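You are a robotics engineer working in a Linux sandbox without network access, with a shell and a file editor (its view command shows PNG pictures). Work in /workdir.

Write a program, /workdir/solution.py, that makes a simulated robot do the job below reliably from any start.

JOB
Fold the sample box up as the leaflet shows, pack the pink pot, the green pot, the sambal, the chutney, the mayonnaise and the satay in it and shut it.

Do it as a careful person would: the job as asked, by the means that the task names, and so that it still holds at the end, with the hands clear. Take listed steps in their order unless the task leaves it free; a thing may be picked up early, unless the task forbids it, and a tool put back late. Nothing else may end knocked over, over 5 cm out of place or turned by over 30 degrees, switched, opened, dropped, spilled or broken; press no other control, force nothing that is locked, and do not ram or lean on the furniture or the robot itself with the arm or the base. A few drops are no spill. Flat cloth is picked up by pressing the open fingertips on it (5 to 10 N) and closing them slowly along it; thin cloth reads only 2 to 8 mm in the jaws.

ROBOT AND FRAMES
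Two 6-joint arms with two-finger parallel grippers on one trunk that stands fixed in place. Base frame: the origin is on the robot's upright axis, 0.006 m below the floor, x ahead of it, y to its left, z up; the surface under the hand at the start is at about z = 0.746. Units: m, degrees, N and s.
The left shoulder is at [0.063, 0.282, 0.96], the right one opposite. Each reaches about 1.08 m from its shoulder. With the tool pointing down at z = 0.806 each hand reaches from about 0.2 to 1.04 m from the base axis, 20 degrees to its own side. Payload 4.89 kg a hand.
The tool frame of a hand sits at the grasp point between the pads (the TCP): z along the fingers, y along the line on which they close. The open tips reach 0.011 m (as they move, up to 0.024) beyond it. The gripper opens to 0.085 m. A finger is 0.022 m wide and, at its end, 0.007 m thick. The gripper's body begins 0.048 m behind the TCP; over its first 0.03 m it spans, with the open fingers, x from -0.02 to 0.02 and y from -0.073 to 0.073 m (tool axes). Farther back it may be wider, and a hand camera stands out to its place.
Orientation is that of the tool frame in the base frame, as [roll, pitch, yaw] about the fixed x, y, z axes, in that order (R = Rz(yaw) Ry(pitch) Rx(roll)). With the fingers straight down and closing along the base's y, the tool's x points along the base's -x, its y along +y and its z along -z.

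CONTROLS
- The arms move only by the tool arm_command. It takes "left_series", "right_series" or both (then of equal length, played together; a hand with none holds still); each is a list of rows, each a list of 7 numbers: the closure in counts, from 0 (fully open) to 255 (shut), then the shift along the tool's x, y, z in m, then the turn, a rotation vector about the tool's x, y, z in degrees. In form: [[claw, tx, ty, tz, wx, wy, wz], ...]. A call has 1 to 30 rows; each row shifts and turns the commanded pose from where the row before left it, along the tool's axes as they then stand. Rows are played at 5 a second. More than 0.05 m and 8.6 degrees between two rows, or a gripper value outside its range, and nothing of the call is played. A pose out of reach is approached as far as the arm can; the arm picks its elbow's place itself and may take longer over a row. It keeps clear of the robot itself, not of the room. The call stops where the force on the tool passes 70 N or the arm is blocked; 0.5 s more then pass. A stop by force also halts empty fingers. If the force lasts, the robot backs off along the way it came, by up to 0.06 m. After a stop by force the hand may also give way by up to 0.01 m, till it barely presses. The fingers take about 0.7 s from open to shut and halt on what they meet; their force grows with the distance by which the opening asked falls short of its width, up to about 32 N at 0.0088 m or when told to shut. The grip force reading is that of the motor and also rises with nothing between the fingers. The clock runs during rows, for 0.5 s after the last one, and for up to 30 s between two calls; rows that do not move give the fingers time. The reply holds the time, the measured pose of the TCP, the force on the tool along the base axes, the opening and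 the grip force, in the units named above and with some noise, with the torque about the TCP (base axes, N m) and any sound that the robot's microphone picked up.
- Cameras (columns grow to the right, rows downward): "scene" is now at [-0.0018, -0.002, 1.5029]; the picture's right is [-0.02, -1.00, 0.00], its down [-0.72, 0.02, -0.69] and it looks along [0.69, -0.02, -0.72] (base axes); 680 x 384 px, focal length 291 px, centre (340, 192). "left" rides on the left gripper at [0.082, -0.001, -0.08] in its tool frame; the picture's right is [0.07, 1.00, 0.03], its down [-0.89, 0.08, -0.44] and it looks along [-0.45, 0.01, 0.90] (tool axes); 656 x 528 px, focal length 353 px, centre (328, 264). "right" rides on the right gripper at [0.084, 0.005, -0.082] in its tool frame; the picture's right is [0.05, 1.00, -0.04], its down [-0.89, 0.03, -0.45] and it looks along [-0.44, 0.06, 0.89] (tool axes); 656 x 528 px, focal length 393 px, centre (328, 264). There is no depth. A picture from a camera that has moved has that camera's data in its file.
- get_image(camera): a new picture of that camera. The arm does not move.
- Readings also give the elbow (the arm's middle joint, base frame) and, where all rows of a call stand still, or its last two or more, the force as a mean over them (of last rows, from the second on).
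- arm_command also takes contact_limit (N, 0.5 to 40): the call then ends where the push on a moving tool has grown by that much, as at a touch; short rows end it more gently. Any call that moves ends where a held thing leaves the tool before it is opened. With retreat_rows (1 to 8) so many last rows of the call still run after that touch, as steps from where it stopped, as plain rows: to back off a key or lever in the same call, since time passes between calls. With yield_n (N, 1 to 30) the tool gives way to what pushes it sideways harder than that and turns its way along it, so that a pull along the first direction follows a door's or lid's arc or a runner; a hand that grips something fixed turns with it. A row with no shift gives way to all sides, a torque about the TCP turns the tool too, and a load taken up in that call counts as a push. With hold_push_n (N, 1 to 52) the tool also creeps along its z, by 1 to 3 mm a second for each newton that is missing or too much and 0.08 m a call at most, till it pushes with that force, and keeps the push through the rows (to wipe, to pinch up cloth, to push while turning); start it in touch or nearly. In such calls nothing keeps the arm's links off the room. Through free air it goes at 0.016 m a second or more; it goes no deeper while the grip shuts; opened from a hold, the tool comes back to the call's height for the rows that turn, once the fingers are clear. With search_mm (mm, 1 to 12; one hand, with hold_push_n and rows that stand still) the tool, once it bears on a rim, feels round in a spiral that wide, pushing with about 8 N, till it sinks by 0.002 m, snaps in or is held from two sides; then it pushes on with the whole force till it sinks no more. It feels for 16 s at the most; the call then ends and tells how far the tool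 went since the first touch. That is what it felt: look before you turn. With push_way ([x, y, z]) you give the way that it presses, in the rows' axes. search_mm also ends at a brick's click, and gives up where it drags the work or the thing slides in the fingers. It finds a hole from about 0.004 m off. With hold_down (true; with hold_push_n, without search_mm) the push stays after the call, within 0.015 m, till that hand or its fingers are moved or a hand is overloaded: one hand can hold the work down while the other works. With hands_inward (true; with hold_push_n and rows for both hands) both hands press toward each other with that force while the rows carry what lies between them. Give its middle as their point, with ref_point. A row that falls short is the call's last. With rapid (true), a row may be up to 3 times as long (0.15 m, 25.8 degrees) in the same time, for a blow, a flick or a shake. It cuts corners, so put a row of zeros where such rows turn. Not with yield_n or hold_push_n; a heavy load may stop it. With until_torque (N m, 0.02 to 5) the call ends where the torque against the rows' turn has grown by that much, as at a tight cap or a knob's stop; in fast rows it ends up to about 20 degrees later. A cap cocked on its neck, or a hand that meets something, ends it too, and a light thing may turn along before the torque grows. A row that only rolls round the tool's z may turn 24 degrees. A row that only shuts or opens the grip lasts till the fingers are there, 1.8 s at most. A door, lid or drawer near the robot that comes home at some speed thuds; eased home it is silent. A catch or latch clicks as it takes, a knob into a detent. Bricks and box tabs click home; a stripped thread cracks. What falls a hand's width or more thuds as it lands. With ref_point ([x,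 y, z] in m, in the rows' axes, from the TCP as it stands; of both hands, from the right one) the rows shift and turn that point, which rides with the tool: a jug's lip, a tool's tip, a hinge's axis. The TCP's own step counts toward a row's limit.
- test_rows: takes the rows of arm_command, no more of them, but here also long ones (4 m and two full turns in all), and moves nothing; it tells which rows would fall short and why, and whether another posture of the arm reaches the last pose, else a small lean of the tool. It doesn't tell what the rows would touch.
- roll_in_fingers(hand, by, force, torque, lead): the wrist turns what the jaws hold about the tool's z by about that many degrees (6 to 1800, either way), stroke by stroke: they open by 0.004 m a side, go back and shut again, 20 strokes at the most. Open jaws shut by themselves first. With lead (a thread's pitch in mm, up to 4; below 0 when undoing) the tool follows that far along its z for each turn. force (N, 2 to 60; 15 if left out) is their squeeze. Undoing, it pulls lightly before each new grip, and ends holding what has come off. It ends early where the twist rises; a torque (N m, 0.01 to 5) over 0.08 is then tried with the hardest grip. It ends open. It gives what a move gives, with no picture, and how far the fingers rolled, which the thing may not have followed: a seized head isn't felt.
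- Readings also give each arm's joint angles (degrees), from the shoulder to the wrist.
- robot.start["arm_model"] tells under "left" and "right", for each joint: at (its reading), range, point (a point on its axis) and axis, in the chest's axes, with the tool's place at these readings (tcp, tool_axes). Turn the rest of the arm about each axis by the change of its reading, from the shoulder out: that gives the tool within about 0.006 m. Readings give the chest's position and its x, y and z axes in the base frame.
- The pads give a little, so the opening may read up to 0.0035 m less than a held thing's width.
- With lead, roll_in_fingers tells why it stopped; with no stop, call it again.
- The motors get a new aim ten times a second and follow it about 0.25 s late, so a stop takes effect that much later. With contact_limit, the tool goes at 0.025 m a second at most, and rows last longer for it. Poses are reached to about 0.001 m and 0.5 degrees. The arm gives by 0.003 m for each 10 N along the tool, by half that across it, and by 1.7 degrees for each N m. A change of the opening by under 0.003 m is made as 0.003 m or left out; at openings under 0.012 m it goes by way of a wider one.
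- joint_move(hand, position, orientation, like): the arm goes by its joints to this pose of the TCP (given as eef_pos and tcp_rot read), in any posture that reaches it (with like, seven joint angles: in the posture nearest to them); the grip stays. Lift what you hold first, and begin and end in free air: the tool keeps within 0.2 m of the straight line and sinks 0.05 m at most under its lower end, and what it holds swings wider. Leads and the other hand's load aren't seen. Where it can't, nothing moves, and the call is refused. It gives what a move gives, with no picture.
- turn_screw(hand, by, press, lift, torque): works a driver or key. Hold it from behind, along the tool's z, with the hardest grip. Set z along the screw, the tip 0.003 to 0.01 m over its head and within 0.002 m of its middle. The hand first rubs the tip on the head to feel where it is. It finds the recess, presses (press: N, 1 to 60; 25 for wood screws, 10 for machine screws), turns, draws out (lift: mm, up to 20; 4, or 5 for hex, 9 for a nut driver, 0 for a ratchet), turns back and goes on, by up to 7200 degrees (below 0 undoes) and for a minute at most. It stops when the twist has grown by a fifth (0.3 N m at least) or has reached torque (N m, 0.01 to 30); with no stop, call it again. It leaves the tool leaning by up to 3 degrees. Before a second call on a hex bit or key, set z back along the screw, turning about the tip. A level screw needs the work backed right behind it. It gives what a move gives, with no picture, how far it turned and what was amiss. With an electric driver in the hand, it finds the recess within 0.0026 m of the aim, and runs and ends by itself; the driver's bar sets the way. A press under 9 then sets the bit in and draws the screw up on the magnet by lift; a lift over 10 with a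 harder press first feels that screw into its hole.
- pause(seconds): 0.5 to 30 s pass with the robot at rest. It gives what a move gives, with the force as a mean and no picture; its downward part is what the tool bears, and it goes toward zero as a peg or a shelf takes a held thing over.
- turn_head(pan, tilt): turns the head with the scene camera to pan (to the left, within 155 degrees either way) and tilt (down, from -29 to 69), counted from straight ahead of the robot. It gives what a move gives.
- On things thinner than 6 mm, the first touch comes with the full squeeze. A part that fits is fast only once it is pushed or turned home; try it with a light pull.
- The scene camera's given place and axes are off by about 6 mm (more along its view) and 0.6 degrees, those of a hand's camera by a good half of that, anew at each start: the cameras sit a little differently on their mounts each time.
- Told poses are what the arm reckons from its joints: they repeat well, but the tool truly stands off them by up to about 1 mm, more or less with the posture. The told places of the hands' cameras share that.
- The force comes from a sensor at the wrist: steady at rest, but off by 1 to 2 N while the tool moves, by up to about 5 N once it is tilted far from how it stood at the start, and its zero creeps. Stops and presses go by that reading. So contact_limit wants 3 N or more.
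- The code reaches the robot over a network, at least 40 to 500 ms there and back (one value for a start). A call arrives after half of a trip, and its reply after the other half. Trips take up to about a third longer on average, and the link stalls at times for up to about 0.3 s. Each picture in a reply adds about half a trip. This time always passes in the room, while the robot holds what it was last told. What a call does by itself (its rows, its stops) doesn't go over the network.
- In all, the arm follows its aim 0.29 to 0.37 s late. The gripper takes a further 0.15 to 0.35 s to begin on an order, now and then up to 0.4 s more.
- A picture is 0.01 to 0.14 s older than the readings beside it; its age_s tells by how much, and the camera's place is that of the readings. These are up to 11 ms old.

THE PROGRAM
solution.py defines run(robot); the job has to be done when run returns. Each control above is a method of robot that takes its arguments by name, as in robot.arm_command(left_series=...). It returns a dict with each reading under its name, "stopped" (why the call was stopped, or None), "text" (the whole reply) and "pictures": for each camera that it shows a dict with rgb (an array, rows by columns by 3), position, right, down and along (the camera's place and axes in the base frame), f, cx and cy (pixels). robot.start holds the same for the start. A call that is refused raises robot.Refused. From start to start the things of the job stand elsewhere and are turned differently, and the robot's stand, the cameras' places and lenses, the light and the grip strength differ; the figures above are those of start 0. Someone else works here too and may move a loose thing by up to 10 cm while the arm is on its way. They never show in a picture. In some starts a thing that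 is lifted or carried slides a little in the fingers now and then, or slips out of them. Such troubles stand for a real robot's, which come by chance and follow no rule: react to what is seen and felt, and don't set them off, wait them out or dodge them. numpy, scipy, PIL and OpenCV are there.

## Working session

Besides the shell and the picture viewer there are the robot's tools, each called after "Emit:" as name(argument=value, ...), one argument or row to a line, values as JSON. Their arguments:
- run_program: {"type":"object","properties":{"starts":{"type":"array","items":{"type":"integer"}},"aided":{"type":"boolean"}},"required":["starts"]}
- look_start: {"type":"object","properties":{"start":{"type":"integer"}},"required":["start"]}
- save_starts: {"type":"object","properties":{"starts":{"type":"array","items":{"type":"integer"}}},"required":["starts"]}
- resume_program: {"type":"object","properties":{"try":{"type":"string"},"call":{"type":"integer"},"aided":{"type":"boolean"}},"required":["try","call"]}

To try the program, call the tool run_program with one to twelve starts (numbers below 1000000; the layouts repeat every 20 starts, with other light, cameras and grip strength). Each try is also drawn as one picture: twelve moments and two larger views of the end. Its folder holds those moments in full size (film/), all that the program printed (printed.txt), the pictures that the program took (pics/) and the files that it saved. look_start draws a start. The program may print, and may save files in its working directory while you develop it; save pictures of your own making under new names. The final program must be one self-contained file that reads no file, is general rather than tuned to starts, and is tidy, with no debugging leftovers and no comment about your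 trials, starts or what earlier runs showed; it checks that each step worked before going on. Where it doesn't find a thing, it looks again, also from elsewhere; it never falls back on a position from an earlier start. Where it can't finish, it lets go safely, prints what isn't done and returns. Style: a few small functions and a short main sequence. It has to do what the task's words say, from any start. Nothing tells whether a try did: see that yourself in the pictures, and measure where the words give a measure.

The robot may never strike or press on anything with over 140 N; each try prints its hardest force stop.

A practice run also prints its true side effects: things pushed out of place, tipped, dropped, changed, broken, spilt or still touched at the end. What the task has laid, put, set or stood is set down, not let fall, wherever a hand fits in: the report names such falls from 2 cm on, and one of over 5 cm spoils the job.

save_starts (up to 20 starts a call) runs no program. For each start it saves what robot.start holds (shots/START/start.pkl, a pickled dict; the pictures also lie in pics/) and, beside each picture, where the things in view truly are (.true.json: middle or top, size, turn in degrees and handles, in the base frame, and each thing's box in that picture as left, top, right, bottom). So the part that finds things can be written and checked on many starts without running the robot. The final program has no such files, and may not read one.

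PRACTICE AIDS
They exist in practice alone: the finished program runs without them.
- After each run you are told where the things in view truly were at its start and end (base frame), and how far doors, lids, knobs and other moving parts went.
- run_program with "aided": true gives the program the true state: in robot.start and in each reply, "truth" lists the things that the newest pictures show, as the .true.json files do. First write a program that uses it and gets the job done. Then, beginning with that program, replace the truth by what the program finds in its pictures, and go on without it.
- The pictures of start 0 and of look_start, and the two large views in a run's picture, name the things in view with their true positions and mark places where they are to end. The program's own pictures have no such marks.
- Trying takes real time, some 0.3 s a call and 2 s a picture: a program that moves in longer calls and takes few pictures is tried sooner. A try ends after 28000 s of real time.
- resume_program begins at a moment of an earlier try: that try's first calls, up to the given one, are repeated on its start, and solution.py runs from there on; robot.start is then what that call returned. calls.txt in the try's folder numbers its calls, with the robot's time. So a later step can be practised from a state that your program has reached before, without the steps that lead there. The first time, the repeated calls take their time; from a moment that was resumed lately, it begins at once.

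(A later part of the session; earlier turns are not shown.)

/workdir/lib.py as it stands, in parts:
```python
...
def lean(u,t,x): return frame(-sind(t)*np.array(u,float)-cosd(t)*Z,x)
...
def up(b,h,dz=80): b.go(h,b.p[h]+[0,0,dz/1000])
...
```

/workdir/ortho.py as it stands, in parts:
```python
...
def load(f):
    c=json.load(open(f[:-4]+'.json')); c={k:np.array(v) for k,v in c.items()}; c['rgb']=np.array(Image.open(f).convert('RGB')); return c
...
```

Emit:
run_program(
  starts=[13],
  aided=true,
)

```text
start 13: the program ran to its end; ended at 74 s after 56 calls; force stops 0; side effects: none; picture: runs/025_start13/film.png
truly, at the start (base frame, m): sample box middle [0.638, 0.249, 0.745], turned 94.0 degrees; pink pot middle [0.762, -0.037, 0.759], turned 158.0 degrees; sample box inside top [0.637, 0.249, 0.747], turned 94.0 degrees; green pot middle [0.691, 0.063, 0.759], turned -131.0 degrees; sambal middle [0.632, -0.017, 0.759], turned -57.0 degrees; chutney middle [0.558, -0.014, 0.759], turned -93.0 degrees; mayonnaise middle [0.903, -0.082, 0.759], turned 78.0 degrees; satay middle [0.883, -0.16, 0.759], turned -134.0 degrees; top rail middle [0.635, -0.244, 0.75], turned -11.0 degrees; top rail middle [0.67, -0.155, 0.75], turned -15.0 degrees; sample box right back ear middle [0.528, 0.366, 0.745], turned to 0.0 degrees (shut 90.0, open 0.0); sample box right lid wing middle [0.427, 0.35, 0.745], turned to 0.0 degrees (shut 90.0, open 0.0); sample box back wall middle [0.535, 0.243, 0.745], turned to -0.0 degrees (shut 90.0, open 0.0); sample box lid middle [0.437, 0.237, 0.745], turned to 0.0 degrees (shut 90.0, open 0.0); sample box right side middle [0.631, 0.372, 0.745], turned to 0.0 degrees (shut 90.0, open 0.0); sample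 box lid flap middle [0.344, 0.231, 0.745], turned to 0.0 degrees (shut 90.0, open 0.0)
truly, at the end (base frame, m): sample box middle [0.633, 0.245, 0.746], turned 92.0 degrees; pink pot middle [0.762, -0.037, 0.759], turned 158.0 degrees; sample box inside top [0.631, 0.245, 0.747], turned 92.0 degrees; green pot middle [0.69, 0.061, 0.759], turned -129.0 degrees; sambal middle [0.632, -0.017, 0.759], turned -57.0 degrees; chutney middle [0.558, -0.014, 0.759], turned -93.0 degrees; mayonnaise middle [0.903, -0.082, 0.759], turned 78.0 degrees; satay middle [0.883, -0.16, 0.759], turned -134.0 degrees; sample box back wall middle [0.53, 0.242, 0.745], turned to -0.0 degrees (shut 90.0, open 0.0); sample box lid middle [0.432, 0.239, 0.745], turned to 0.0 degrees (shut 90.0, open 0.0); sample box left back ear middle [0.534, 0.119, 0.746], turned to 0.0 degrees (shut 90.0, open 0.0); sample box right back ear middle [0.526, 0.365, 0.746], turned to 0.0 degrees (shut 90.0, open 0.0); sample box left lid wing middle [0.433, 0.126, 0.746], turned to 0.0 degrees (shut 90.0, open 0.0); sample box right lid wing middle [0.425, 0.352, 0.746], turned to 0.0 degrees (shut 90.0, open 0.0); sample box left side middle [0.637, 0.122, 0.746], turned to 0.0 degrees (shut 90.0, open 0.0); sample box right side middle [0.629, 0.369, 0.746], turned to 0.0 degrees (shut 90.0, open 0.0)
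truly, parts that move: sample box right back ear turns from 90 (shut) to 0 (open) degrees: 0 at the start, 0 to 0 on the way, 0 at the end; sample box right lid wing turns from 90 (shut) to 0 (open) degrees: 0 at the start, 0 to 0 on the way, 0 at the end; sample box back wall turns from 90 (shut) to 0 (open) degrees: -0 at the start, -0 to -0 on the way, -0 at the end; sample box lid turns from 90 (shut) to 0 (open) degrees: 0 at the start, 0 to 0 on the way, 0 at the end; sample box right side turns from 90 (shut) to 0 (open) degrees: 0 at the start, 0 to 0 on the way, 0 at the end; sample box lid flap turns from 90 (shut) to 0 (open) degrees: 0 at the start, 0 to 0 on the way, 0 at the end; sample box left back ear turns from 90 (shut) to 0 (open) degrees: 0 at the start, 0 to 0 on the way, 0 at the end; sample box left lid wing turns from 90 (shut) to 0 (open) degrees: 0 at the start, 0 to 0 on the way, 0 at the end
backwall l[ -0.2 103.    3.3] F[-0.1 -0.5  4.9]  box [0. 0. 1.] y94 t0
 turned [0.02, 0.08, 0.13] l[  0.3 102.9   3.2] F[-0.5  0.   5.3]  box [ 1.  -0.1  1. ] y93 t0
 back l[  0.4 102.7   3.2] F[-0.  -0.2  4.5]  box [0. 0. 1.] y94 t0
side l[123.3   0.4   3.1] F[-0.5  0.7  7.6]  box [0. 0. 1.] y94 t0
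 turned [0.01, 0.15, 0.17] l[122.9  -0.    3.1] F[-1.7 -1.9  7.1]  box [ 1.  -0.1  1. ] y93 t0
 back l[123.4  -0.1   3.1] F[ 0.1 -0.5  7. ]  box [0. 0. 1.] y94 t0
ear+wing l[122.1 150.7   3. ] F[-0.3  0.6  8.2]  box [0. 0. 2.] y94 t0
 turned [0.08, 0.12, 0.21] l[121.9 149.8   2.9] F[-1.  -0.9  8.3]  box [-16.9  16.2   2. ] y86 t0
 back l[122.  149.6   2.9] F[-0.4 -1.2  8.6]  box [-3.8  3.3  2. ] y92 t0
side+ear l[125.2  70.3   3.1] F[0.1 1.7 9.3]  box [0. 0. 1.] y92 t0
 turned [0.09, 0.11, 0.19] l[124.9  69.7   3. ] F[-0.6 -1.4  7.3]  box [-8.5 14.3  1. ] y85 t0
 back l[125.5  69.7   3. ] F[0.4 0.5 7.6]  box [-0. -1.  1.] y92 t0
backwallX l[ -0.5 103.9   3. ] F[0.1 1.6 9.9]  box [0. 0. 1.] y92 t0
 turned [-0.14, 0.01, 0.2] l[ -1.2 102.7   3.2] F[-1.7 -1.4  7.4]  box [0. 1. 1.] y92 t0
 back l[ -0.7 102.9   3. ] F[ 0.8 -0.2  7.2]  box [0. 1. 1.] y92 t0
backwall+ear l[ 85.  103.6   3.1] F[0.3 2.7 8.9]  box [0. 0. 2.] y92 t0
 turned [-0.06, 0.03, 0.18] l[ 84.9 103.2   3.1] F[-2.  -0.7  7.3]  box [-7.7  8.3  2. ] y87 t0
 back l[ 84.9 103.4   3. ] F[-0.3  0.1  7.7]  box [0. 0. 2.] y92 t0
base+lid l[  0.2 103.7   3.2] F[-0.1  0.4  2.6]  box [0. 0. 2.] y92 t0
 turned [-0.07, -0.02, 0.09] l[  0.4 103.9   3.2] F[ 0.1 -0.   2.4]  box [1. 1. 1.] y92 t0
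 back l[  0.5 104.    3.2] F[-0.1 -0.9  2.6]  box [0. 1. 1.] y92 t0
```

```bash
cd /workdir && cat > ik.py <<'E'
import pickle,numpy as np
from scipy.spatial.transform import Rotation as Rot
from scipy.optimize import least_squares
M=pickle.load(open('/workdir/shots/6/start.pkl','rb'))['arm_model']
def fk(h,q):
    m=M[h]; Rm=np.eye(3); t=np.zeros(3); pts=[]
    for i in range(7):
        if i==2: continue
        a=np.array(m['axis'][i]); p=np.array(m['point'][i]); r=Rot.from_rotvec(a*np.radians(q[i]-m['at'][i])).as_matrix()
        pts.append(Rm@p+t+[0,0,.96]); t=t+Rm@(p-r@p); Rm=Rm@r
    return Rm@np.array(m['tcp'])+t+[0,0,.96],Rm@np.array(m['tool_axes']).T,pts
def ik(h,p,R,q0=None):
    m=M[h]; ix=[0,1,3,4,5,6]; lo,hi=np.array(m['range'])[ix].T
    def f(x):
        P,Q,_=fk(h,np.insert(x,2,0)); return np.r_[(P-p)*1000,Rot.from_matrix(Q.T@R).as_rotvec()*300]
    x0=np.array([20,40,70,100,90,20.]) if q0 is None else q0
    r=least_squares(f,x0,bounds=(lo,hi)); return r.x,np.linalg.norm(r.fun)
if __name__=='__main__':
    from lib import lean,X,Y,Z
    for t in (0,15,28,40):
        for nm,u,x in (('-Y',-Y,-Y),('-Y,x-X',-Y,-X),('own',np.array([-.5,-.866,0]),np.array([-.5,-.866,0]))):
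            o=[]
            for y in (.25,.3,.35,.4,.45,.5,.55):
                R=lean(u,t,x); p=np.array([.52,y,.745])-R[:,2]*.024
                q,e=ik('right',p,R); o.append('%.2f:%s'%(np.hypot(.46,y+.42),'e%3.0f'%q[2] if e<1 else ' -- '))
            print(t,nm,' '.join(o))
    for t in (0,10,20,30):
        o=[]
        for x in (.85,.9,.95,1.0,1.05):
            u=np.array([.06-x,-.42,0]);d=np.linalg.norm(u);u/=d
            R=lean(u,t,u); q,e=ik('right',np.array([x,0,.765]),R); o.append('%.2f:%s'%(d,'e%3.0f'%q[2] if e<1 else ' -- '))
        print('pot',t,' '.join(o))
E
python3 ik.py
```

```text
0 -Y 0.81:e 61 0.85:e 48 0.90:e 30 0.94: --  0.98: --  1.03: --  1.07: -- 
0 -Y,x-X 0.81:e 61 0.85:e 48 0.90:e 30 0.94: --  0.98: --  1.03: --  1.07: -- 
0 own 0.81:e 61 0.85:e 48 0.90:e 30 0.94: --  0.98: --  1.03: --  1.07: -- 
15 -Y 0.81:e 75 0.85:e 65 0.90:e 53 0.94:e 38 0.98:e  4 1.03: --  1.07: -- 
15 -Y,x-X 0.81:e 75 0.85:e 65 0.90:e 53 0.94:e 38 0.98:e  4 1.03: --  1.07: -- 
15 own 0.81:e 78 0.85:e 68 0.90:e 56 0.94:e 41 0.98:e 16 1.03: --  1.07: -- 
28 -Y 0.81:e 84 0.85:e 76 0.90:e 66 0.94:e 54 0.98:e 38 1.03:e  4 1.07: -- 
28 -Y,x-X 0.81:e 84 0.85:e 76 0.90:e 66 0.94:e 54 0.98:e 38 1.03:e  4 1.07: -- 
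28 own 0.81:e 88 0.85:e 79 0.90:e 69 0.94:e 58 0.98:e 43 1.03:e 19 1.07: -- 
40 -Y 0.81:e 90 0.85:e 82 0.90:e 73 0.94:e 62 0.98:e 49 1.03:e 31 1.07: -- 
40 -Y,x-X 0.81:e 90 0.85:e 82 0.90:e 73 0.94:e 62 0.98:e 49 1.03:e 31 1.07: -- 
40 own 0.81:e 95 0.85:e 86 0.90:e 77 0.94:e 66 0.98:e 54 1.03:e 37 1.07: -- 
pot 0 0.89:e 32 0.94: --  0.98: --  1.03: --  1.08: -- 
pot 10 0.89:e 49 0.94:e 30 0.98: --  1.03: --  1.08: -- 
pot 20 0.89:e 60 0.94:e 46 0.98:e 25 1.03: --  1.08: -- 
pot 30 0.89:e 68 0.94:e 56 0.98:e 41 1.03:e 12 1.08: -- 
```

```bash
mkdir -p /workdir/src && cd /workdir && cat > src/10_motion.py <<'E'
"""Fold the sample box, pack the six pots and shut the lid.

Lengths are in mm and angles in degrees. The box frame has its origin on the table under the
middle of the box's floor, y toward the lid and z up.
"""
import re

import cv2
import numpy as np
from scipy import ndimage
from scipy.optimize import least_squares
from scipy.spatial.transform import Rotation

X, Y, Z = np.eye(3)


class Failure(Exception):
    """A step did not work and could not be put right."""


def vec(*values):
    return np.array(values, float)


def sin(degrees):
    return np.sin(np.radians(degrees))


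def cos(degrees):
    return np.cos(np.radians(degrees))


def turn(vector):
    return Rotation.from_rotvec(vector, degrees=True).as_matrix()


# ---------------------------------------------------------------- moving

def pose(tip, lean=(0, 0), spin=0, width=0):
    """A hand pose: the point between the fingertips, the way the wrist leans from upright,
    the spin about the fingers (0: camera toward -x, closing along y) and the opening."""
    return vec(*tip, *lean[:2], spin, width)


def tool_axes(p):
    return turn(vec(-p[4], p[3], 0)) @ turn(p[5] * Z) @ np.diag([-1, 1, -1])


def tip_reach(width):
    """How far the fingertips stand beyond the TCP."""
    return 24.3 - 0.97 * (56.93 - np.sqrt(57.15 ** 2 - (width / 2 - 5) ** 2))


def pad_pose(tip, outward, lean, spin, width):
    """The pose that puts the tip of the pad on the outward side at this point."""
    p = pose(tip, lean, spin, width)
    across = tool_axes(p)[:, 1]
    p[:3] -= np.sign(across @ outward) * across * width / 2
    return p


class Frame:
    """A place and a turn on the table."""

    def __init__(self, origin, yaw):
        self.origin, self.yaw = vec(*origin), yaw

    def to_base(self, points):
        return self.origin + np.asarray(points) @ turn(self.yaw * Z).T

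    def from_base(self, points):
        return (np.asarray(points) - self.origin) @ turn(self.yaw * Z)

    def place(self, p):
        return pose(self.to_base(p[:3]), turn(self.yaw * Z)[:2, :2] @ p[3:5], p[5] + self.yaw, p[6])


class Hand:
    """One arm with its gripper and camera."""

    def __init__(self, robot, name):
        self.robot, self.name, self.reply = robot, name, robot.start
        self.shoulder = 1000 * vec(*robot.start["arm_model"][name]["point"][0])
        self.mount = np.zeros(6)
        self.offset = np.zeros(3)
        self.aim = self.measured()

    def read(self, what):
        return np.array(self.reply[f"{self.name}_{what}"], float)

    def tcp(self):
        axes = Rotation.from_euler("xyz", self.read("tcp_rot"), degrees=True).as_matrix()
        return 1000 * self.read("eef_pos") + self.offset, axes

    def measured(self):
        (tcp, axes), width = self.tcp(), np.clip(1000 * self.read("width"), 0, 85)
        way = -axes[:2, 2]
        lean = way / max(np.hypot(*way), 1e-9) * np.degrees(np.arccos(min(1, -axes[2, 2])))
        rest = turn(vec(lean[1], -lean[0], 0)) @ -axes[:, 0]
        spin = np.degrees(np.arctan2(rest[1], rest[0]))
        return pose(tcp + axes[:, 2] * tip_reach(width), lean, spin, width)

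    def force(self):
        return np.linalg.norm(self.read("wrist_force"))

    def move(self, *poses, step=35, **options):
        """Goes through the poses (base frame) in rows of at most step mm."""
        path = [self.aim]
        for p in poses:
            change = p - path[-1]
            rows = max(1, np.linalg.norm(change[:3]) / step, np.linalg.norm(change[3:6]) / min(step, 7))
            path += list(np.linspace(path[-1], p, int(np.ceil(rows)) + 1)[1:])
        path = path[1:]
        while path:
            part = path[:30]
            rows = [row_between(a, b) for a, b in zip([self.aim] + part, part)]
            self.reply = self.robot.arm_command(**{f"{self.name}_series": rows}, **options)
            self.aim, stopped = part[-1].copy(), self.reply["stopped"]
            if stopped or "out of reach" in self.reply["text"]:
                self.aim[:6] = self.measured()[:6]
                if "held thing" not in str(stopped):
                    return False
                part = part[:max(1, int(re.search(r"row (\d+)", self.reply["text"])[1]) - 1)]
            path = path[len(part):]
        return True

    def shift(self, by, **options):
        return self.move(self.aim + pose(by), **options)

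    def grip(self, width, rows=4):
        """Sets the opening while the fingertips keep their height; returns the opening read."""
        self.move(*[vec(*self.aim[:6], width)] * rows)
        return 1000 * self.read("width")

    def wait(self, seconds):
        self.reply = self.robot.pause(seconds=seconds)

    def look(self):
        self.reply = self.robot.get_image(camera=self.name)
        return View(self.reply["pictures"][self.name], self)


def row_between(a, b):
    axes_a, axes_b = tool_axes(a), tool_axes(b)
    shift = b[:3] - axes_b[:, 2] * tip_reach(b[6]) - a[:3] + axes_a[:, 2] * tip_reach(a[6])
    twist = Rotation.from_matrix(axes_a.T @ axes_b).as_rotvec(degrees=True)
    return [float(v) for v in (np.clip(255 - 3 * b[6], 0, 255), *(shift @ axes_a / 1000), *twist)]


E
cat > src/20_see.py <<'E'
# ---------------------------------------------------------------- seeing

HALF_OUTLINE = [(96, -174), (100, -134), (133, -134), (144, -114), (144, 108), (133, 128), (100, 128),
                (122, 146), (133, 170), (133, 257), (98, 271), (92, 280), (81, 312)]
OUTLINE = np.array(HALF_OUTLINE + [(-x, y) for x, y in HALF_OUTLINE[::-1]], float)


class View:
    """A picture with its camera; a hand's camera is corrected by what calibration found."""

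    def __init__(self, picture, hand=None):
        self.rgb = np.asarray(picture["rgb"], np.float32)
        self.told_place = 1000 * vec(*picture["position"])
        self.told_axes = np.column_stack([picture[k] for k in ("right", "down", "along")])
        self.focal, self.centre = picture["f"], vec(picture["cx"], picture["cy"]) - 0.5
        self.hand = hand

    def camera(self):
        if self.hand is None:
            return self.told_place, self.told_axes
        mount = self.hand.mount
        return self.told_place + self.hand.offset + self.told_axes @ mount[:3], self.told_axes @ turn(mount[3:])

    def project(self, points):
        place, axes = self.camera()
        local = (points - place) @ axes
        return self.centre + self.focal * local[..., :2] / np.maximum(local[..., 2:], 1)

    def colours(self, pixels):
        """Colours at these pixels, NaN outside the picture."""
        at = np.moveaxis(pixels[..., ::-1], -1, 0)
        return np.stack([ndimage.map_coordinates(self.rgb[..., c], at, order=1, cval=np.nan) for c in range(3)], -1)

    def plan(self, xs, ys, z):
        """The level plane at height z as seen from straight above, and its points."""
        points = np.stack(np.broadcast_arrays(xs[:, None], ys, z), -1).astype(float)
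        return self.colours(self.project(points)), points


def warmth(rgb):
    """High on brown card, low on the grey table, whatever the light."""
    return np.log((rgb[..., 0] + 8) / (rgb[..., 2] + 8))


def spot_blank(view, height):
    """Matches the flat blank's shape at every turn; returns its rough frame, or None."""
    cell, half = 5, 64
    rgb, points = view.plan(np.arange(-100, 1250, cell), np.arange(-700, 1000, cell), height)
    image = np.nan_to_num(warmth(rgb), nan=np.nanmedian(warmth(rgb))).astype(np.float32)
    slope = np.stack([cv2.Sobel(cv2.GaussianBlur(image, (0, 0), 1), -1, i, 1 - i) for i in (0, 1)], -1)
    slope /= np.sqrt((slope ** 2).sum(-1, keepdims=True) + 0.5)
    best = (0, None)
    for yaw in range(-120, 240, 3):
        corners = (OUTLINE - (0, 70)) @ turn(yaw * Z)[:2, :2].T / cell + half
        shape = cv2.fillPoly(np.zeros((2 * half + 1,) * 2, np.float32), [np.int32(16 * corners[:, ::-1])], 1, shift=4)
        rim = np.stack([cv2.Sobel(shape, -1, i, 1 - i) for i in (0, 1)], -1)
        score = cv2.matchTemplate(slope, rim, cv2.TM_CCORR) / np.linalg.norm(rim, axis=-1).sum()
        i, j = np.unravel_index(score.argmax(), score.shape)
        if score[i, j] > best[0]:
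            best = score[i, j], Frame(points[i + half, j + half] - 70 * turn(yaw * Z)[:, 1], yaw)
    return best


E
cat > dev.py <<'E'
import glob,json,numpy as np
from PIL import Image
exec(''.join(open(f).read() for f in sorted(glob.glob('/workdir/src/[1-8]*.py'))))
np.set_printoptions(precision=2,suppress=True,linewidth=200)
def pic(f):
    c=json.load(open(f[:-4]+'.json')); c['rgb']=np.array(Image.open(f).convert('RGB')); return c
def truth(f): return {k['name']:k for k in json.load(open(f[:-4]+'.true.json'))['things']}
def save(ims,cols,out='/workdir/v/a.png'):
    ims=[np.nan_to_num(i).clip(0,255).astype('uint8') for i in ims]; ims+=[ims[0]*0]*(-len(ims)%cols)
    Image.fromarray(np.vstack([np.hstack(ims[i:i+cols]) for i in range(0,len(ims),cols)])).save(out)
E
python3 - <<'E'
from dev import *
import time,pickle
for s in range(20):
    f=f'shots/{s}/pics/000_scene.png'; t=truth(f)['sample box']; t0=time.time()
    sc,fr=spot_blank(View(pic(f)),744); print(s,round(sc,2),fr.origin-1000*np.array(t['centre']),fr.yaw-t['yaw'],round(time.time()-t0,1))
st=pickle.load(open('shots/0/start.pkl','rb')); print({k:v for k,v in st['pictures']['left'].items() if k!='rgb'}); print(open('shots/0/pics/000_left.json').read())
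E
```

```text
0 0.63 [-6.37 11.43 -4.  ] 2.0 0.5
1 0.67 [12.    4.38 -5.  ] -2.0 0.5
2 0.66 [-4.22  2.63  5.  ] 0.0 0.5
3 0.68 [-6.  4. -5.] 0.0 0.6
4 0.52 [14.63 10.43 -7.  ] -1.0 0.5
5 0.68 [ 1.57 -7.63 -1.  ] -1.0 0.6
6 0.7 [3.95 3.86 6.  ] 0.0 0.5
7 0.72 [-7.91 -1.35  8.  ] -1.0 0.5
8 0.66 [11.55 -7.47 -7.  ] 1.0 0.5
9 0.49 [-20.1   -9.34   7.  ] -1.0 0.6
10 0.69 [ 4. -5.  2.] 0.0 0.5
11 0.71 [-3.66  0.1   9.  ] 0.0 0.6
12 0.6 [-0.29  1.12  5.  ] -2.0 0.5
13 0.65 [-13.1   -0.34  -1.  ] -1.0 0.5
14 0.66 [23. 10. -6.] -1.0 0.6
15 0.67 [-8.32 15.38 -2.  ] 0.0 0.6
16 0.63 [-2.16  2.98  9.  ] -1.0 0.6
17 0.68 [15.45  9.53 -6.  ] -1.0 0.6
18 0.64 [-10.1    6.34   6.  ] 1.0 0.6
19 0.65 [ 9.95  3.86 -2.  ] -1.0 0.6
{'position': array([0.6 , 0.3 , 1.13]), 'right': array([-0.07,  1.  , -0.03]), 'down': array([0.89, 0.08, 0.44]), 'along': array([ 0.45,  0.01, -0.9 ]), 'f': 353.2, 'cx': 328.0, 'cy': 264.0, 'age_s': 0.021}
{"position": [0.6024, 0.2989, 1.1312], "right": [-0.0722, 0.997, -0.0258], "down": [0.8924, 0.0762, 0.4447], "along": [0.4453, 0.0092, -0.8953], "f": 353.2, "cx": 328.0, "cy": 264.0, "age_s": 0.021}
```

```bash
cd /workdir && cat > mk.sh <<'E'
#!/bin/bash
cat /workdir/src/[1-8]*.py - > /workdir/solution.py
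E
cat >> src/10_motion.py <<'E'
def gaze(target, distance, lean=(0, 0), spin=0):
    """The pose from which the hand's camera has the target in the part of its view that the fingers leave free."""
    p = pose(target, lean, spin)
    p[:3] -= tool_axes(p) @ vec(82 - distance * sin(14), 0, distance * cos(14) - 104)
    return p


E
./mk.sh <<'E'
import pickle
def run(robot):
    L,R=Hand(robot,'left'),Hand(robot,'right')
    sc,box=spot_blank(View(robot.start['pictures']['scene']),744)
    mid=box.to_base((0,60,0)); out={}
    for h,s in ((L,1),(R,-1)):
        home=h.aim.copy(); u=(h.shoulder-mid)[:2]; u/=np.linalg.norm(u); k=0 if h is L else 15
        vs=[]
        for d,t,sp in ((380,5,0),(300,0,60),(400,20,30),(300,0,-60),(250,15,0)):
            print(h.move(gaze(mid,d,u*(t+k),sp)),end=' '); vs.append(robot.get_image(camera=h.name)['pictures'][h.name])
        zs=[]
        for w in (0,85):
            p=box.place(pose((0,0,25))); p[5]=0; p[3:5]=u*k; p[6]=w
            if h is R: p[5]=np.degrees(np.arctan2(-u[1],-u[0]))
            h.move(p+pose((0,0,40))); h.move(p,step=15); h.shift((0,0,-40),step=3,contact_limit=4); print(h.name,h.measured().round(1),h.read('wrist_force'),h.reply['stopped']); zs.append(h.measured()[2]); h.shift((0,0,30))
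        out[h.name]=vs,zs
        h.shift((0,0,200)); h.move(home+pose((-100,s*100,0)))
    pickle.dump((out,box.origin,box.yaw),open('cal.pkl','wb'))
E
```

```text
(no output)
```

Emit:
run_program(
  starts=[4,12],
)

```text
start 4: the program ran to its end; ended at 61 s after 40 calls; force stops 0; side effects: none; picture: runs/026_start4/film.png
truly, at the start (base frame, m): sample box middle [0.602, 0.163, 0.751], turned 19.0 degrees; pink pot middle [0.63, -0.042, 0.765], turned 127.0 degrees; sample box inside top [0.601, 0.164, 0.753], turned 19.0 degrees; green pot middle [0.729, -0.132, 0.765], turned 140.0 degrees; sambal middle [0.62, -0.158, 0.765], turned 112.0 degrees; chutney middle [0.753, -0.066, 0.765], turned -78.0 degrees; mayonnaise middle [0.447, -0.023, 0.765], turned 29.0 degrees; satay middle [0.821, -0.192, 0.765], turned -104.0 degrees; peg cap middle [0.763, -0.382, 0.758], turned 101.0 degrees; top rail middle [0.647, -0.295, 0.756], turned -6.0 degrees; peg cap middle [0.719, -0.441, 0.758], turned 93.0 degrees; top rail middle [0.633, -0.227, 0.756], turned -8.0 degrees; sample box left side middle [0.485, 0.122, 0.751], turned to 0.0 degrees (shut 90.0, open 0.0); sample box left back ear middle [0.452, 0.219, 0.751], turned to 0.0 degrees (shut 90.0, open 0.0); sample box back wall middle [0.568, 0.26, 0.751], turned to -0.0 degrees (shut 90.0, open 0.0); rack frame middle [0.576, -0.486, 0.778], turned -87.0 degrees
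truly, at the end (base frame, m): sample box middle [0.602, 0.163, 0.751], turned 19.0 degrees; pink pot middle [0.63, -0.042, 0.765], turned 127.0 degrees; sample box inside top [0.601, 0.164, 0.753], turned 19.0 degrees; green pot middle [0.729, -0.132, 0.765], turned 140.0 degrees; sambal middle [0.62, -0.158, 0.765], turned 112.0 degrees; chutney middle [0.753, -0.066, 0.765], turned -78.0 degrees; mayonnaise middle [0.447, -0.023, 0.765], turned 29.0 degrees; satay middle [0.821, -0.192, 0.765], turned -104.0 degrees; rack frame middle [0.576, -0.486, 0.778], turned -87.0 degrees; peg cap middle [0.719, -0.441, 0.758], turned 93.0 degrees; sample box left back ear middle [0.452, 0.219, 0.751], turned to 0.0 degrees (shut 90.0, open 0.0); sample box left lid wing middle [0.428, 0.318, 0.751], turned to 0.0 degrees (shut 90.0, open 0.0); top rail middle [0.647, -0.295, 0.756], turned -6.0 degrees; peg cap middle [0.734, -0.532, 0.758], turned 37.0 degrees; peg cap middle [0.763, -0.382, 0.758], turned 101.0 degrees; sample box back wall middle [0.568, 0.26, 0.751], turned to 0.0 degrees (shut 90.0, open 0.0)
truly, parts that move: sample box left side turns from 90 (shut) to 0 (open) degrees: 0 at the start, 0 to 0 on the way, 0 at the end; sample box left back ear turns from 90 (shut) to 0 (open) degrees: 0 at the start, 0 to 0 on the way, 0 at the end; sample box back wall turns from 90 (shut) to 0 (open) degrees: -0 at the start, -0 to -0 on the way, 0 at the end; sample box lid turns from 90 (shut) to 0 (open) degrees: 0 at the start, 0 to 0 on the way, -0 at the end; sample box right back ear turns from 90 (shut) to 0 (open) degrees: 0 at the start, 0 to 0 on the way, 0 at the end; sample box right side turns from 90 (shut) to 0 (open) degrees: 0 at the start,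 0 to 0 on the way, 0 at the end; sample box right lid wing turns from 90 (shut) to 0 (open) degrees: 0 at the start, 0 to 0 on the way, 0 at the end; sample box front wall turns from 90 (shut) to 0 (open) degrees: -0 at the start, -0 to -0 on the way, 0 at the end
True True True True True left [ 6.169e+02  1.731e+02  7.521e+02  1.000e-01 -1.000e-01  2.000e-01
  0.000e+00] [ 0.6 -0.4  0.9] stopped in row 8 (left hand): the force on the tool changed by as much as was asked; the commanded pose now lies on the row's line, as far along as the tool got
left [ 6.160e+02  1.738e+02  7.528e+02  0.000e+00  0.000e+00 -2.000e-01
  8.500e+01] [ 0.3 -0.3  0.5] stopped in row 8 (left hand): the force on the tool changed by as much as was asked; the commanded pose now lies on the row's line, as far along as the tool got
True True True True True right [616.6 173.3 754.4  -9.6 -11.7  50.3   0. ] [-0.4  1.   0.8] stopped in row 7 (right hand): the force on the tool changed by as much as was asked; the commanded pose now lies on the row's line, as far along as the tool got
right [616.3 173.9 754.7  -9.6 -11.4  50.4  85. ] [-0.1  0.5  1.5] stopped in row 7 (right hand): the force on the tool changed by as much as was asked; the commanded pose now lies on the row's line, as far along as the tool got

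start 12: the program ran to its end; ended at 64 s after 40 calls; force stops 0; side effects: none; picture: runs/026_start12/film.png
truly, at the start (base frame, m): sample box middle [0.664, 0.212, 0.739], turned 125.0 degrees; pink pot middle [0.888, -0.088, 0.752], turned -72.0 degrees; sample box inside top [0.663, 0.211, 0.741], turned 125.0 degrees; green pot middle [0.55, -0.141, 0.752], turned -129.0 degrees; sambal middle [0.815, -0.107, 0.752], turned 18.0 degrees; chutney middle [0.706, -0.082, 0.752], turned 147.0 degrees; mayonnaise middle [0.571, -0.05, 0.752], turned -165.0 degrees; satay middle [0.813, 0.002, 0.752], turned -91.0 degrees; sample box right side middle [0.594, 0.314, 0.739], turned to 0.0 degrees (shut 90.0, open 0.0); sample box right back ear middle [0.51, 0.255, 0.739], turned to 0.0 degrees (shut 90.0, open 0.0); sample box right front ear middle [0.681, 0.373, 0.739], turned to -0.0 degrees (shut 90.0, open 0.0); sample box back wall middle [0.579, 0.154, 0.739], turned to -0.0 degrees (shut 90.0, open 0.0); sample box front wall middle [0.749, 0.271, 0.739], turned to -0.0 degrees (shut 90.0, open 0.0); sample box wall top middle [0.77, 0.285, 0.739], turned to -0.0 degrees (shut 90.0, open 0.0); sample box right lid wing middle [0.432, 0.19, 0.739], turned to 0.0 degrees (shut 90.0, open 0.0); sample box inner wall middle [0.79, 0.299, 0.739], turned to 0.0 degrees (shut 90.0, open 0.0)
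truly, at the end (base frame, m): sample box middle [0.664, 0.212, 0.739], turned 125.0 degrees; pink pot middle [0.888, -0.088, 0.752], turned -72.0 degrees; sample box inside top [0.663, 0.211, 0.741], turned 125.0 degrees; green pot middle [0.55, -0.141, 0.752], turned -129.0 degrees; sambal middle [0.815, -0.107, 0.752], turned 18.0 degrees; chutney middle [0.706, -0.082, 0.752], turned 147.0 degrees; mayonnaise middle [0.571, -0.05, 0.752], turned -165.0 degrees; satay middle [0.813, 0.002, 0.752], turned -91.0 degrees; sample box right side middle [0.594, 0.314, 0.739], turned to 0.0 degrees (shut 90.0, open 0.0); sample box right back ear middle [0.51, 0.256, 0.739], turned to 0.0 degrees (shut 90.0, open 0.0); sample box right front ear middle [0.681, 0.373, 0.739], turned to 0.0 degrees (shut 90.0, open 0.0); sample box right lid wing middle [0.432, 0.19, 0.739], turned to 0.0 degrees (shut 90.0, open 0.0); sample box back wall middle [0.579, 0.154, 0.739], turned to -0.0 degrees (shut 90.0, open 0.0); sample box front wall middle [0.749, 0.271, 0.739], turned to 0.0 degrees (shut 90.0, open 0.0); sample box lid middle [0.498, 0.098, 0.739], turned to -0.0 degrees (shut 90.0, open 0.0); sample box wall top middle [0.77, 0.285, 0.739], turned to -0.0 degrees (shut 90.0, open 0.0)
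truly, parts that move: sample box right side turns from 90 (shut) to 0 (open) degrees: 0 at the start, 0 to 0 on the way, 0 at the end; sample box right back ear turns from 90 (shut) to 0 (open) degrees: 0 at the start, 0 to 0 on the way, 0 at the end; sample box right front ear turns from 90 (shut) to 0 (open) degrees: -0 at the start, -0 to -0 on the way, 0 at the end; sample box back wall turns from 90 (shut) to 0 (open) degrees: -0 at the start, -0 to -0 on the way, -0 at the end; sample box front wall turns from 90 (shut) to 0 (open) degrees: -0 at the start, -0 to -0 on the way, 0 at the end; sample box wall top turns from 90 (shut) to 0 (open) degrees: -0 at the start, -0 to -0 on the way, -0 at the end; sample box right lid wing turns from 90 (shut) to 0 (open) degrees: 0 at the start, 0 to 0 on the way, 0 at the end; sample box inner wall turns from 90 (shut) to 0 (open) degrees: 0 at the start, 0 to 0 on the way, -0 at the end
True True True True True left [ 6.635e+02  2.128e+02  7.399e+02 -1.000e-01  2.000e-01  1.000e-01
  0.000e+00] [-1.5 -0.5  1.1] stopped in row 12 (left hand): the force on the tool changed by as much as was asked; the commanded pose now lies on the row's line, as far along as the tool got
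left [ 6.644e+02  2.130e+02  7.405e+02  2.000e-01 -1.000e-01  1.000e-01
  8.500e+01] [-1.7  0.   1.8] stopped in row 12 (left hand): the force on the tool changed by as much as was asked; the commanded pose now lies on the row's line, as far along as the tool got
True True True True True right [664.  213.  743.2 -10.3 -10.9  47.4   0. ] [-0.3  0.9  1.4] stopped in row 11 (right hand): the force on the tool changed by as much as was asked; the commanded pose now lies on the row's line, as far along as the tool got
right [664.1 212.9 743.8 -10.  -11.   47.3  85. ] [-0.6  0.3  2. ] stopped in row 11 (right hand): the force on the tool changed by as much as was asked; the commanded pose now lies on the row's line, as far along as the tool got
```

```bash
cd /workdir && cat >> src/20_see.py <<'E'
def edge_points(corners, z=3, gap=4):
    """Points along a level, counter-clockwise line of card edges, and their outward normals."""
    points, normals = [], []
    for a, b in zip(corners, corners[1:]):
        a, b = vec(*a, z), vec(*b, z)
        length = np.linalg.norm(b - a)
        for s in np.arange(4, length - 3.9, gap):
            points.append(a + (b - a) * s / length)
            normals.append(np.cross(b - a, Z) / length)
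    return np.hstack([np.reshape(points, (-1, 3)), np.reshape(normals, (-1, 3))])


def find_edges(view, box, edges, reach):
    """Seeks the step from card to table within reach pixels of each edge point.
    Returns the points that were found, their pixels and the directions searched."""
    points, beyond = box.to_base(edges[:, :3]), box.to_base(edges[:, :3] + edges[:, 3:])
    pixels = view.project(points)
    along = view.project(points + np.cross(Z, beyond - points)) - pixels
    way = along[:, ::-1] * (1, -1) / np.linalg.norm(along, axis=1, keepdims=True)
    way *= np.sign(((view.project(beyond) - pixels) * way).sum(1, keepdims=True))
    steps = np.arange(-reach - 5, reach + 5.1, 0.5)
    strip = pixels[:, None] + steps[:, None] * way[:, None]
    rgb = np.mean([view.colours(strip + s * way[:, None, ::-1] * (1, -1)) for s in (-1.5, 0, 1.5)], 0)
    whole, rgb = np.isfinite(rgb).all((1, 2)), np.nan_to_num(rgb)
    smooth = ndimage.uniform_filter1d(rgb, 7, axis=1)
    drop = (warmth(smooth[:, :-12]) - warmth(smooth[:, 12:]))[:, 4:-4]
    slope = -ndimage.gaussian_filter1d(rgb @ vec(1.3, 0, -1), 2, axis=1, order=1)
    each = np.arange(len(edges))
    at = (slope[:, 10:-10] * np.clip(drop, 0, 0.3)).argmax(1) + 10
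    low, top, high = (slope[each, at + k] for k in (-1, 0, 1))
    found = steps[at] + np.clip(0.25 * (high - low) / np.maximum(2 * top - low - high, 1e-6), -0.5, 0.5)
    hidden_side = ((view.camera()[0] - points) * (beyond - points)).sum(1) < 20
    good = whole & hidden_side & (drop[each, at - 10] > 0.2) & (top > 1)
    good &= smooth[each, at + 6, 2] > 0.55 * smooth[each, at - 6, 2]
    return edges[good, :3], (pixels + found[:, None] * way)[good], way[good]


def misfit(views, box, found):
    return np.concatenate([((view.project(box.to_base(points)) - pixels) * way).sum(1)
                           for view, (points, pixels, way) in zip(views, found)])


def fit_box(views, box, edges, reaches=(12, 5, 3), calibrate=None):
    """Fits the box's frame to its edges in the views, and with it the mount of the camera of the
    hand to calibrate. Returns the frame and the edge points that agree with it."""
    def trial(x):
        if calibrate:
            calibrate.mount = x[3:]
        return Frame((*x[:2], box.origin[2]), x[2])

    x = vec(*box.origin[:2], box.yaw, *(calibrate.mount if calibrate else ()))
    prior, spread = np.r_[x[:3], np.zeros(6)][:len(x)], vec(20, 20, 10, 3, 3, 3, 0.4, 0.4, 0.4)[:len(x)]
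    for reach in reaches:
        found = [find_edges(view, trial(x), edges, reach) for view in views]
        x = least_squares(lambda x: np.r_[misfit(views, trial(x), found), (x - prior) / spread],
                          x, loss="cauchy", f_scale=reach / 5).x
    agree = abs(misfit(views, trial(x), found)) < 1.2
    return trial(x), np.vstack([f[0] for f in found])[agree]


E
python3 - <<'E'
from dev import *
import pickle,types
E=edge_points(np.vstack([OUTLINE,OUTLINE[:1]]))
ims=[]
for s in (4,12):
    out,o,yaw=pickle.load(open(f'runs/026_start{s}/cal.pkl','rb'))
    for h in out:
        H=types.SimpleNamespace(mount=np.zeros(6),offset=np.zeros(3))
        vs=[View(p,H) for p in out[h][0]]; z=out['left'][1][1]-3
        sc,b=spot_blank(vs[0],z); print(s,h,sc,b.origin,b.yaw)
        b,n=fit_box(vs,b,E,(16,8,4,3),H); print(b.origin,b.yaw,len(n),H.mount)
        for v in vs:
            b1,n=fit_box([v],b,E); f=[find_edges(v,b1,E,3)]; print('   ',b1.origin-b.origin,round(b1.yaw-b.yaw,2),len(n),len(f[0][0]),np.median(abs(misfit([v],b1,f))).round(2))
        if h=='left':
            xs=np.arange(-160,160,.35);ys=np.arange(-190,325,.35)
            P=b.to_base(np.stack(np.broadcast_arrays(xs[:,None],ys,3.),-1)); v=vs[0 if s==4 else 1]
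            im=np.nan_to_num(v.colours(v.project(P))).astype('uint8').copy()
            cv2.polylines(im,[np.int32(16*((OUTLINE-(-160,-190))/.35)[:,::-1])],True,(0,0,255),1,shift=4); ims.append(im)
save(ims,1)
E
```

```text
4 left 0.60531795 [601.63 153.43 749.79] 18
[599.44 162.88 749.79] 18.63311876320602 801 [ 5.71 -1.27  3.18 -0.17 -0.14  0.68]
    [-0.43 -0.36  0.  ] -0.01 241 277 0.54
    [0.13 0.3  0.  ] -0.09 161 189 0.3
    [-0.66  0.08  0.  ] -0.02 195 229 0.38
    [ 0.36 -0.27  0.  ] 0.07 115 211 0.82
    [-0.36  0.    0.  ] -0.06 99 114 0.56
4 right 0.5199075 [600.09 159.65 749.79] 21
[599.51 162.9  749.79] 19.121309549580857 746 [ 2.48 -2.45  1.8  -0.33  0.01  0.11]
    [ 0.24 -0.09  0.  ] 0.14 190 213 0.35
    [0.01 0.84 0.  ] -0.03 189 209 0.31
    [-0.53 -0.13  0.  ] 0.02 205 236 0.28
    [ 0.34 -0.45  0.  ] -0.05 104 186 0.87
    [-0.98 -1.97  0.  ] 0.2 125 146 0.44
12 left 0.47191036 [668.71 203.12 737.49] 123
[663.11 212.09 737.49] 125.12050448617116 992 [ 3.49  0.55 -0.25  0.33  0.45 -0.55]
    [ 0.21 -0.37  0.  ] -0.18 205 231 0.56
    [0.26 0.06 0.  ] 0.06 189 225 0.58
    [-0.41  0.11  0.  ] -0.01 211 227 0.49
    [ 0.06 -0.12  0.  ] -0.01 209 259 0.35
    [-0.1   0.14  0.  ] 0.0 165 199 0.53
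12 right 0.5173615 [671.63 221.14 737.49] 126
[664.16 211.73 737.49] 124.04072586695398 1030 [-0.91 -0.56  0.25  0.37 -0.5   0.49]
    [-0.03  0.12  0.  ] -0.04 235 260 0.51
    [ 0.03 -0.21  0.  ] -0.03 186 221 0.5
    [ 0.21 -0.14  0.  ] -0.07 257 257 0.46
    [-0.07 -0.04  0.  ] 0.05 208 285 0.57
    [0.63 0.52 0.  ] -0.07 134 186 0.57
```

View /workdir/v/a.png

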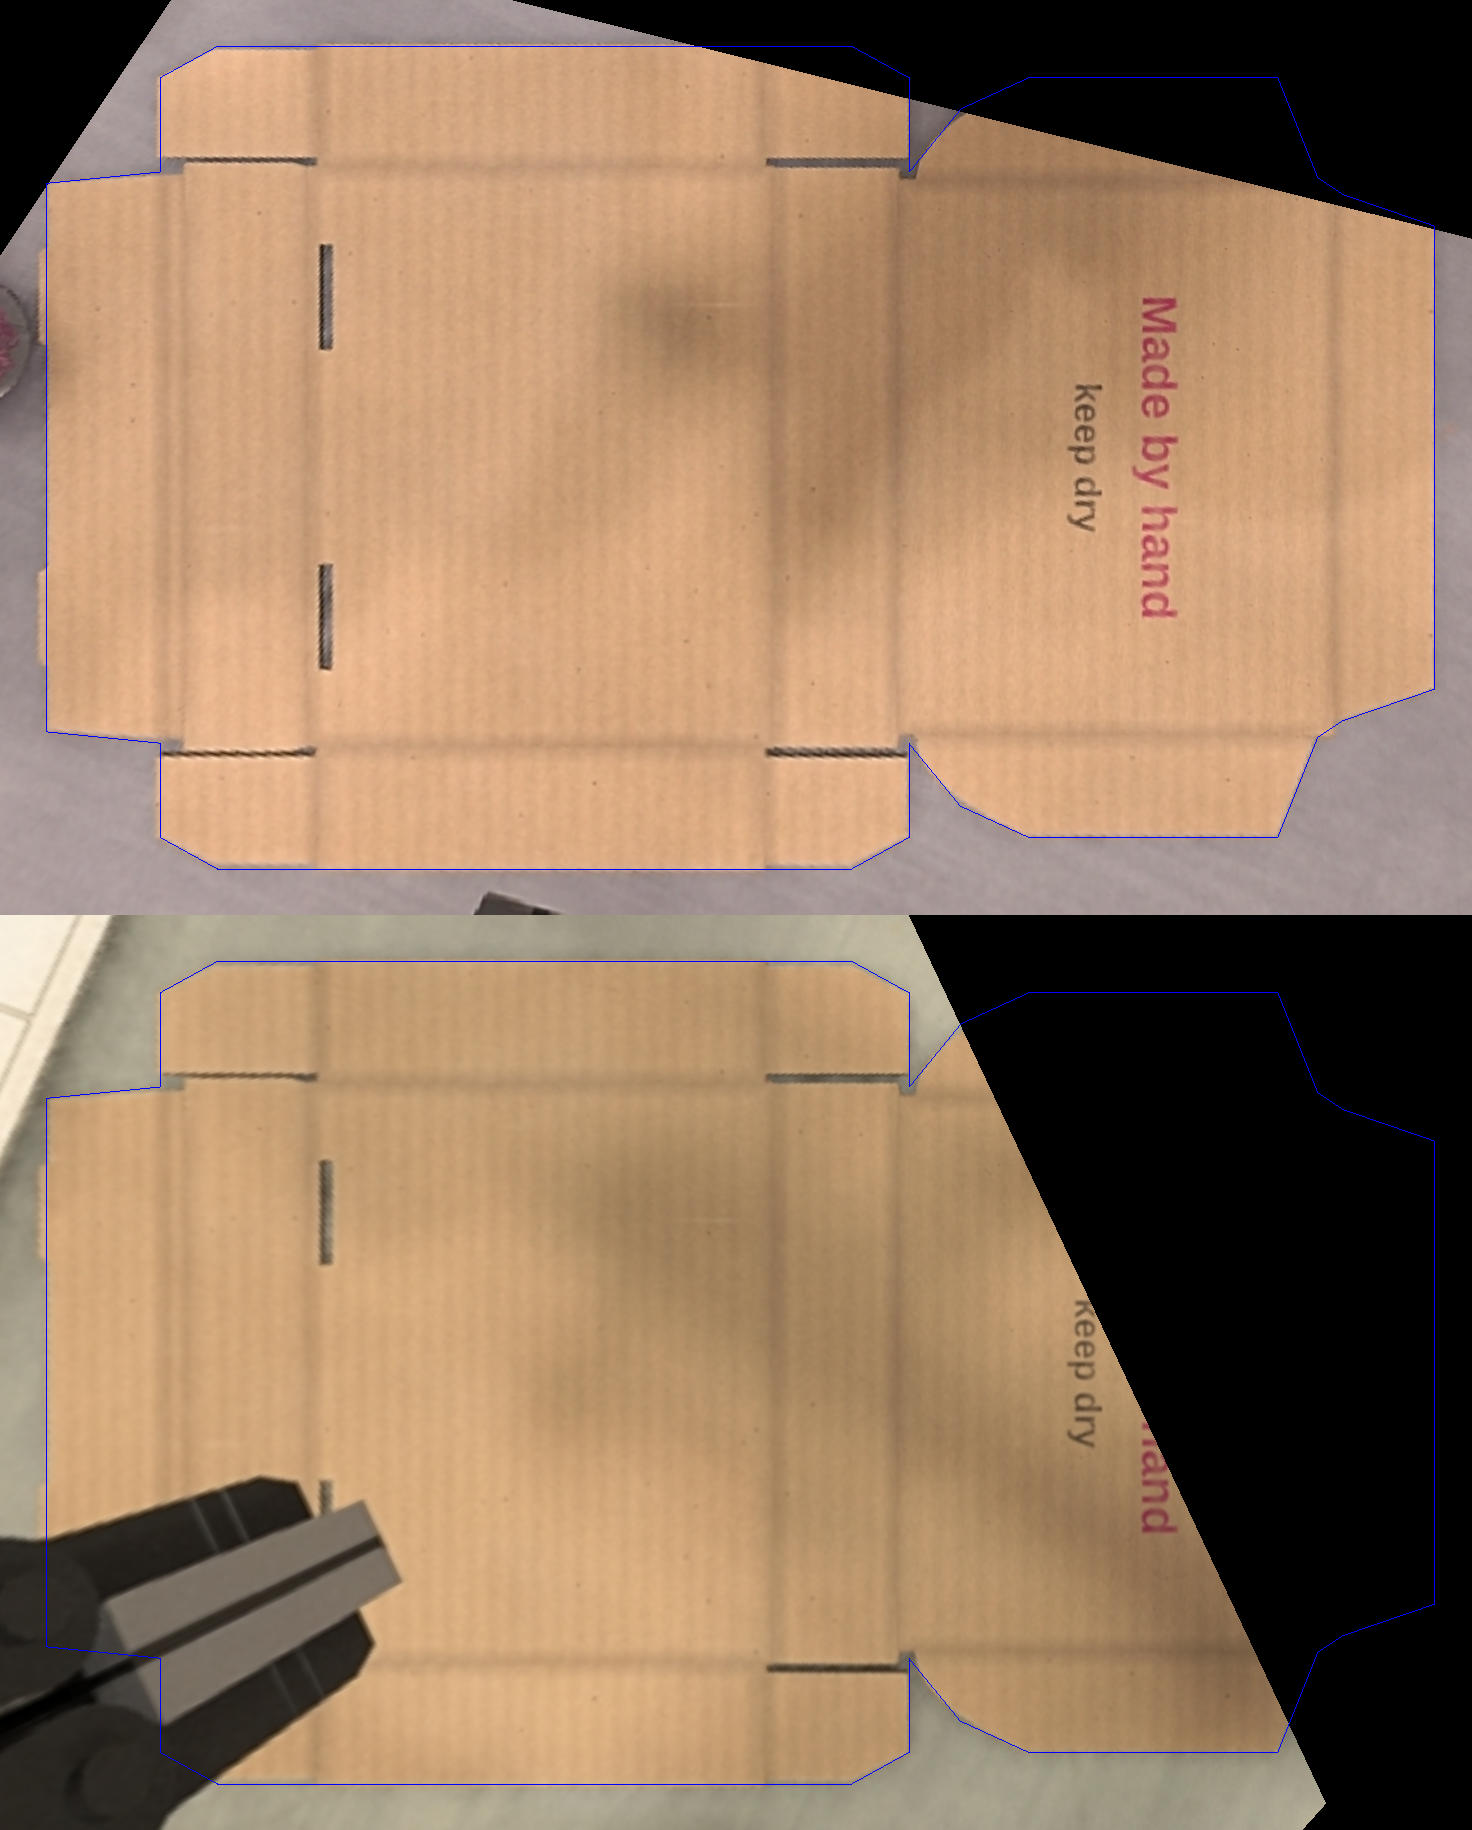

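```bash
cd /workdir && cat > cal_test.py <<'E'
from dev import *
import pickle,types
HALF=[(0,-173.3),(38,-173.3),(39.5,-176.6),(72,-176.6),(73.5,-173.3),(96,-173.3),(99.6,-135),(104.5,-135),(133,-135),(143.2,-114),(143.2,-79),(144.5,-78),(144.5,78),(143.2,79),(143.2,108),(133,128),(104.5,128),(98,130),(122,146),(133,170),(133,257),(98,271),(92,280),(81,312),(0,312)]
O=np.array(HALF+[(-x,y) for x,y in HALF[-2::-1]],float)
Es=[edge_points(O[i:i+2],gap=2) for i in range(len(O)-1)]; n=len(HALF)-1
E=np.vstack(Es)
class V2(View):
    def project(s,points):
        place,axes=s.camera(); l=(points-place)@axes; q=l[...,:2]/np.maximum(l[...,2:],1); m=s.hand.mount2
        return s.centre+s.focal*q*(1+m[0]/100+m[1]/100*(q**2).sum(-1,keepdims=True))
res={i:[] for i in range(n)}
for s in (4,12):
    out,o,yaw=pickle.load(open(f'runs/026_start{s}/cal.pkl','rb'))
    for h in out:
        H=types.SimpleNamespace(mount=np.zeros(6),offset=np.zeros(3),mount2=np.zeros(2))
        vs=[V2(p,H) for p in out[h][0]]; z=out['left'][1][1]-3
        sc,b=spot_blank(vs[0],z); b,_=fit_box(vs,b,E,(16,8,4,3),H)
        for free in (1e-3,3):
            x=np.r_[b.origin[:2],b.yaw,H.mount,0,0,0]; pr=np.r_[x[:3],np.zeros(9)]
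            def tr(x): H.mount=x[3:9];H.mount2=x[9:11]; return Frame((*x[:2],z),x[2])
            for it in range(2):
                f=[find_edges(v,tr(x),E,3) for v in vs]
                x=least_squares(lambda x:np.r_[misfit(vs,tr(x),f)+x[11],(x-pr)/vec(20,20,10,3,3,3,.4,.4,.4,free,free,1)],x,loss='cauchy',f_scale=.6).x
            print(s,h,x,np.median(abs(misfit(vs,tr(x),f)+x[11])).round(2))
        for i,e in enumerate(Es):
            if not len(e): continue
            for v in vs:
                f=find_edges(v,tr(x),e,3); r=-(misfit([v],tr(x),[f])+x[11])
                res[i if i<n else 2*n-1-i]+=[(abs(p[0]),p[1],q) for p,q in zip(f[0],r)]
for i in res:
    if len(res[i])>10:
        r=np.array(res[i]); t=np.linalg.norm(r[:,:2]-HALF[i],axis=1); m=t<np.median(t)
        print(HALF[i],HALF[i+1],len(r),np.median(r[m,2]).round(2),np.median(r[~m,2]).round(2))
E
python3 cal_test.py
```

```text
4 left [600.37 162.85  19.18   3.63  -0.72   4.63  -0.01   0.21   0.17   0.    -0.    -1.11] 0.32
4 left [600.19 162.77  19.09   3.87  -1.22   3.74  -0.11   0.16   0.24   0.48  -0.57  -0.97] 0.31
4 right [600.44 162.54  19.37   1.55  -0.69   3.93  -0.03   0.14  -0.06   0.    -0.    -0.71] 0.33
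4 right [600.28 162.48  19.2    2.53  -1.9    1.47  -0.18  -0.03   0.03   1.05  -0.73  -0.81] 0.31
12 left [663.38 211.9  124.8    4.15   0.23   0.14   0.33   0.29  -0.3    0.    -0.    -0.39] 0.26
12 left [663.37 211.91 124.8    4.14   0.2    0.11   0.33   0.29  -0.3    0.03  -0.03  -0.41] 0.26
12 right [664.12 211.98 124.49  -2.5   -0.62   0.39   0.39  -0.22   0.09   0.    -0.    -0.23] 0.26
12 right [664.05 212.   124.56  -2.55  -0.77   1.02   0.39  -0.2    0.03   0.21  -0.54  -0.54] 0.25
(0, -173.3) (38, -173.3) 437 0.02 0.06
(39.5, -176.6) (72, -176.6) 388 -0.11 -0.09
(73.5, -173.3) (96, -173.3) 213 0.02 -0.04
(96, -173.3) (99.6, -135) 402 -0.1 -0.39
(104.5, -135) (133, -135) 304 0.2 0.16
(133, -135) (143.2, -114) 212 -0.11 -0.06
(143.2, -114) (143.2, -79) 405 -0.27 -0.36
(144.5, -78) (144.5, 78) 2303 0.19 0.24
(143.2, 79) (143.2, 108) 325 -0.28 -0.2
(143.2, 108) (133, 128) 242 -0.36 -0.27
(133, 128) (104.5, 128) 253 0.32 0.34
(98, 130) (122, 146) 321 2.5 1.12
(122, 146) (133, 170) 261 -0.74 -0.09
(133, 170) (133, 257) 904 -0.45 -0.37
(133, 257) (98, 271) 256 -0.23 -0.28
(98, 271) (92, 280) 32 2.34 1.4
(92, 280) (81, 312) 182 -0.03 0.07
(81, 312) (0, 312) 524 0.12 0.15
```

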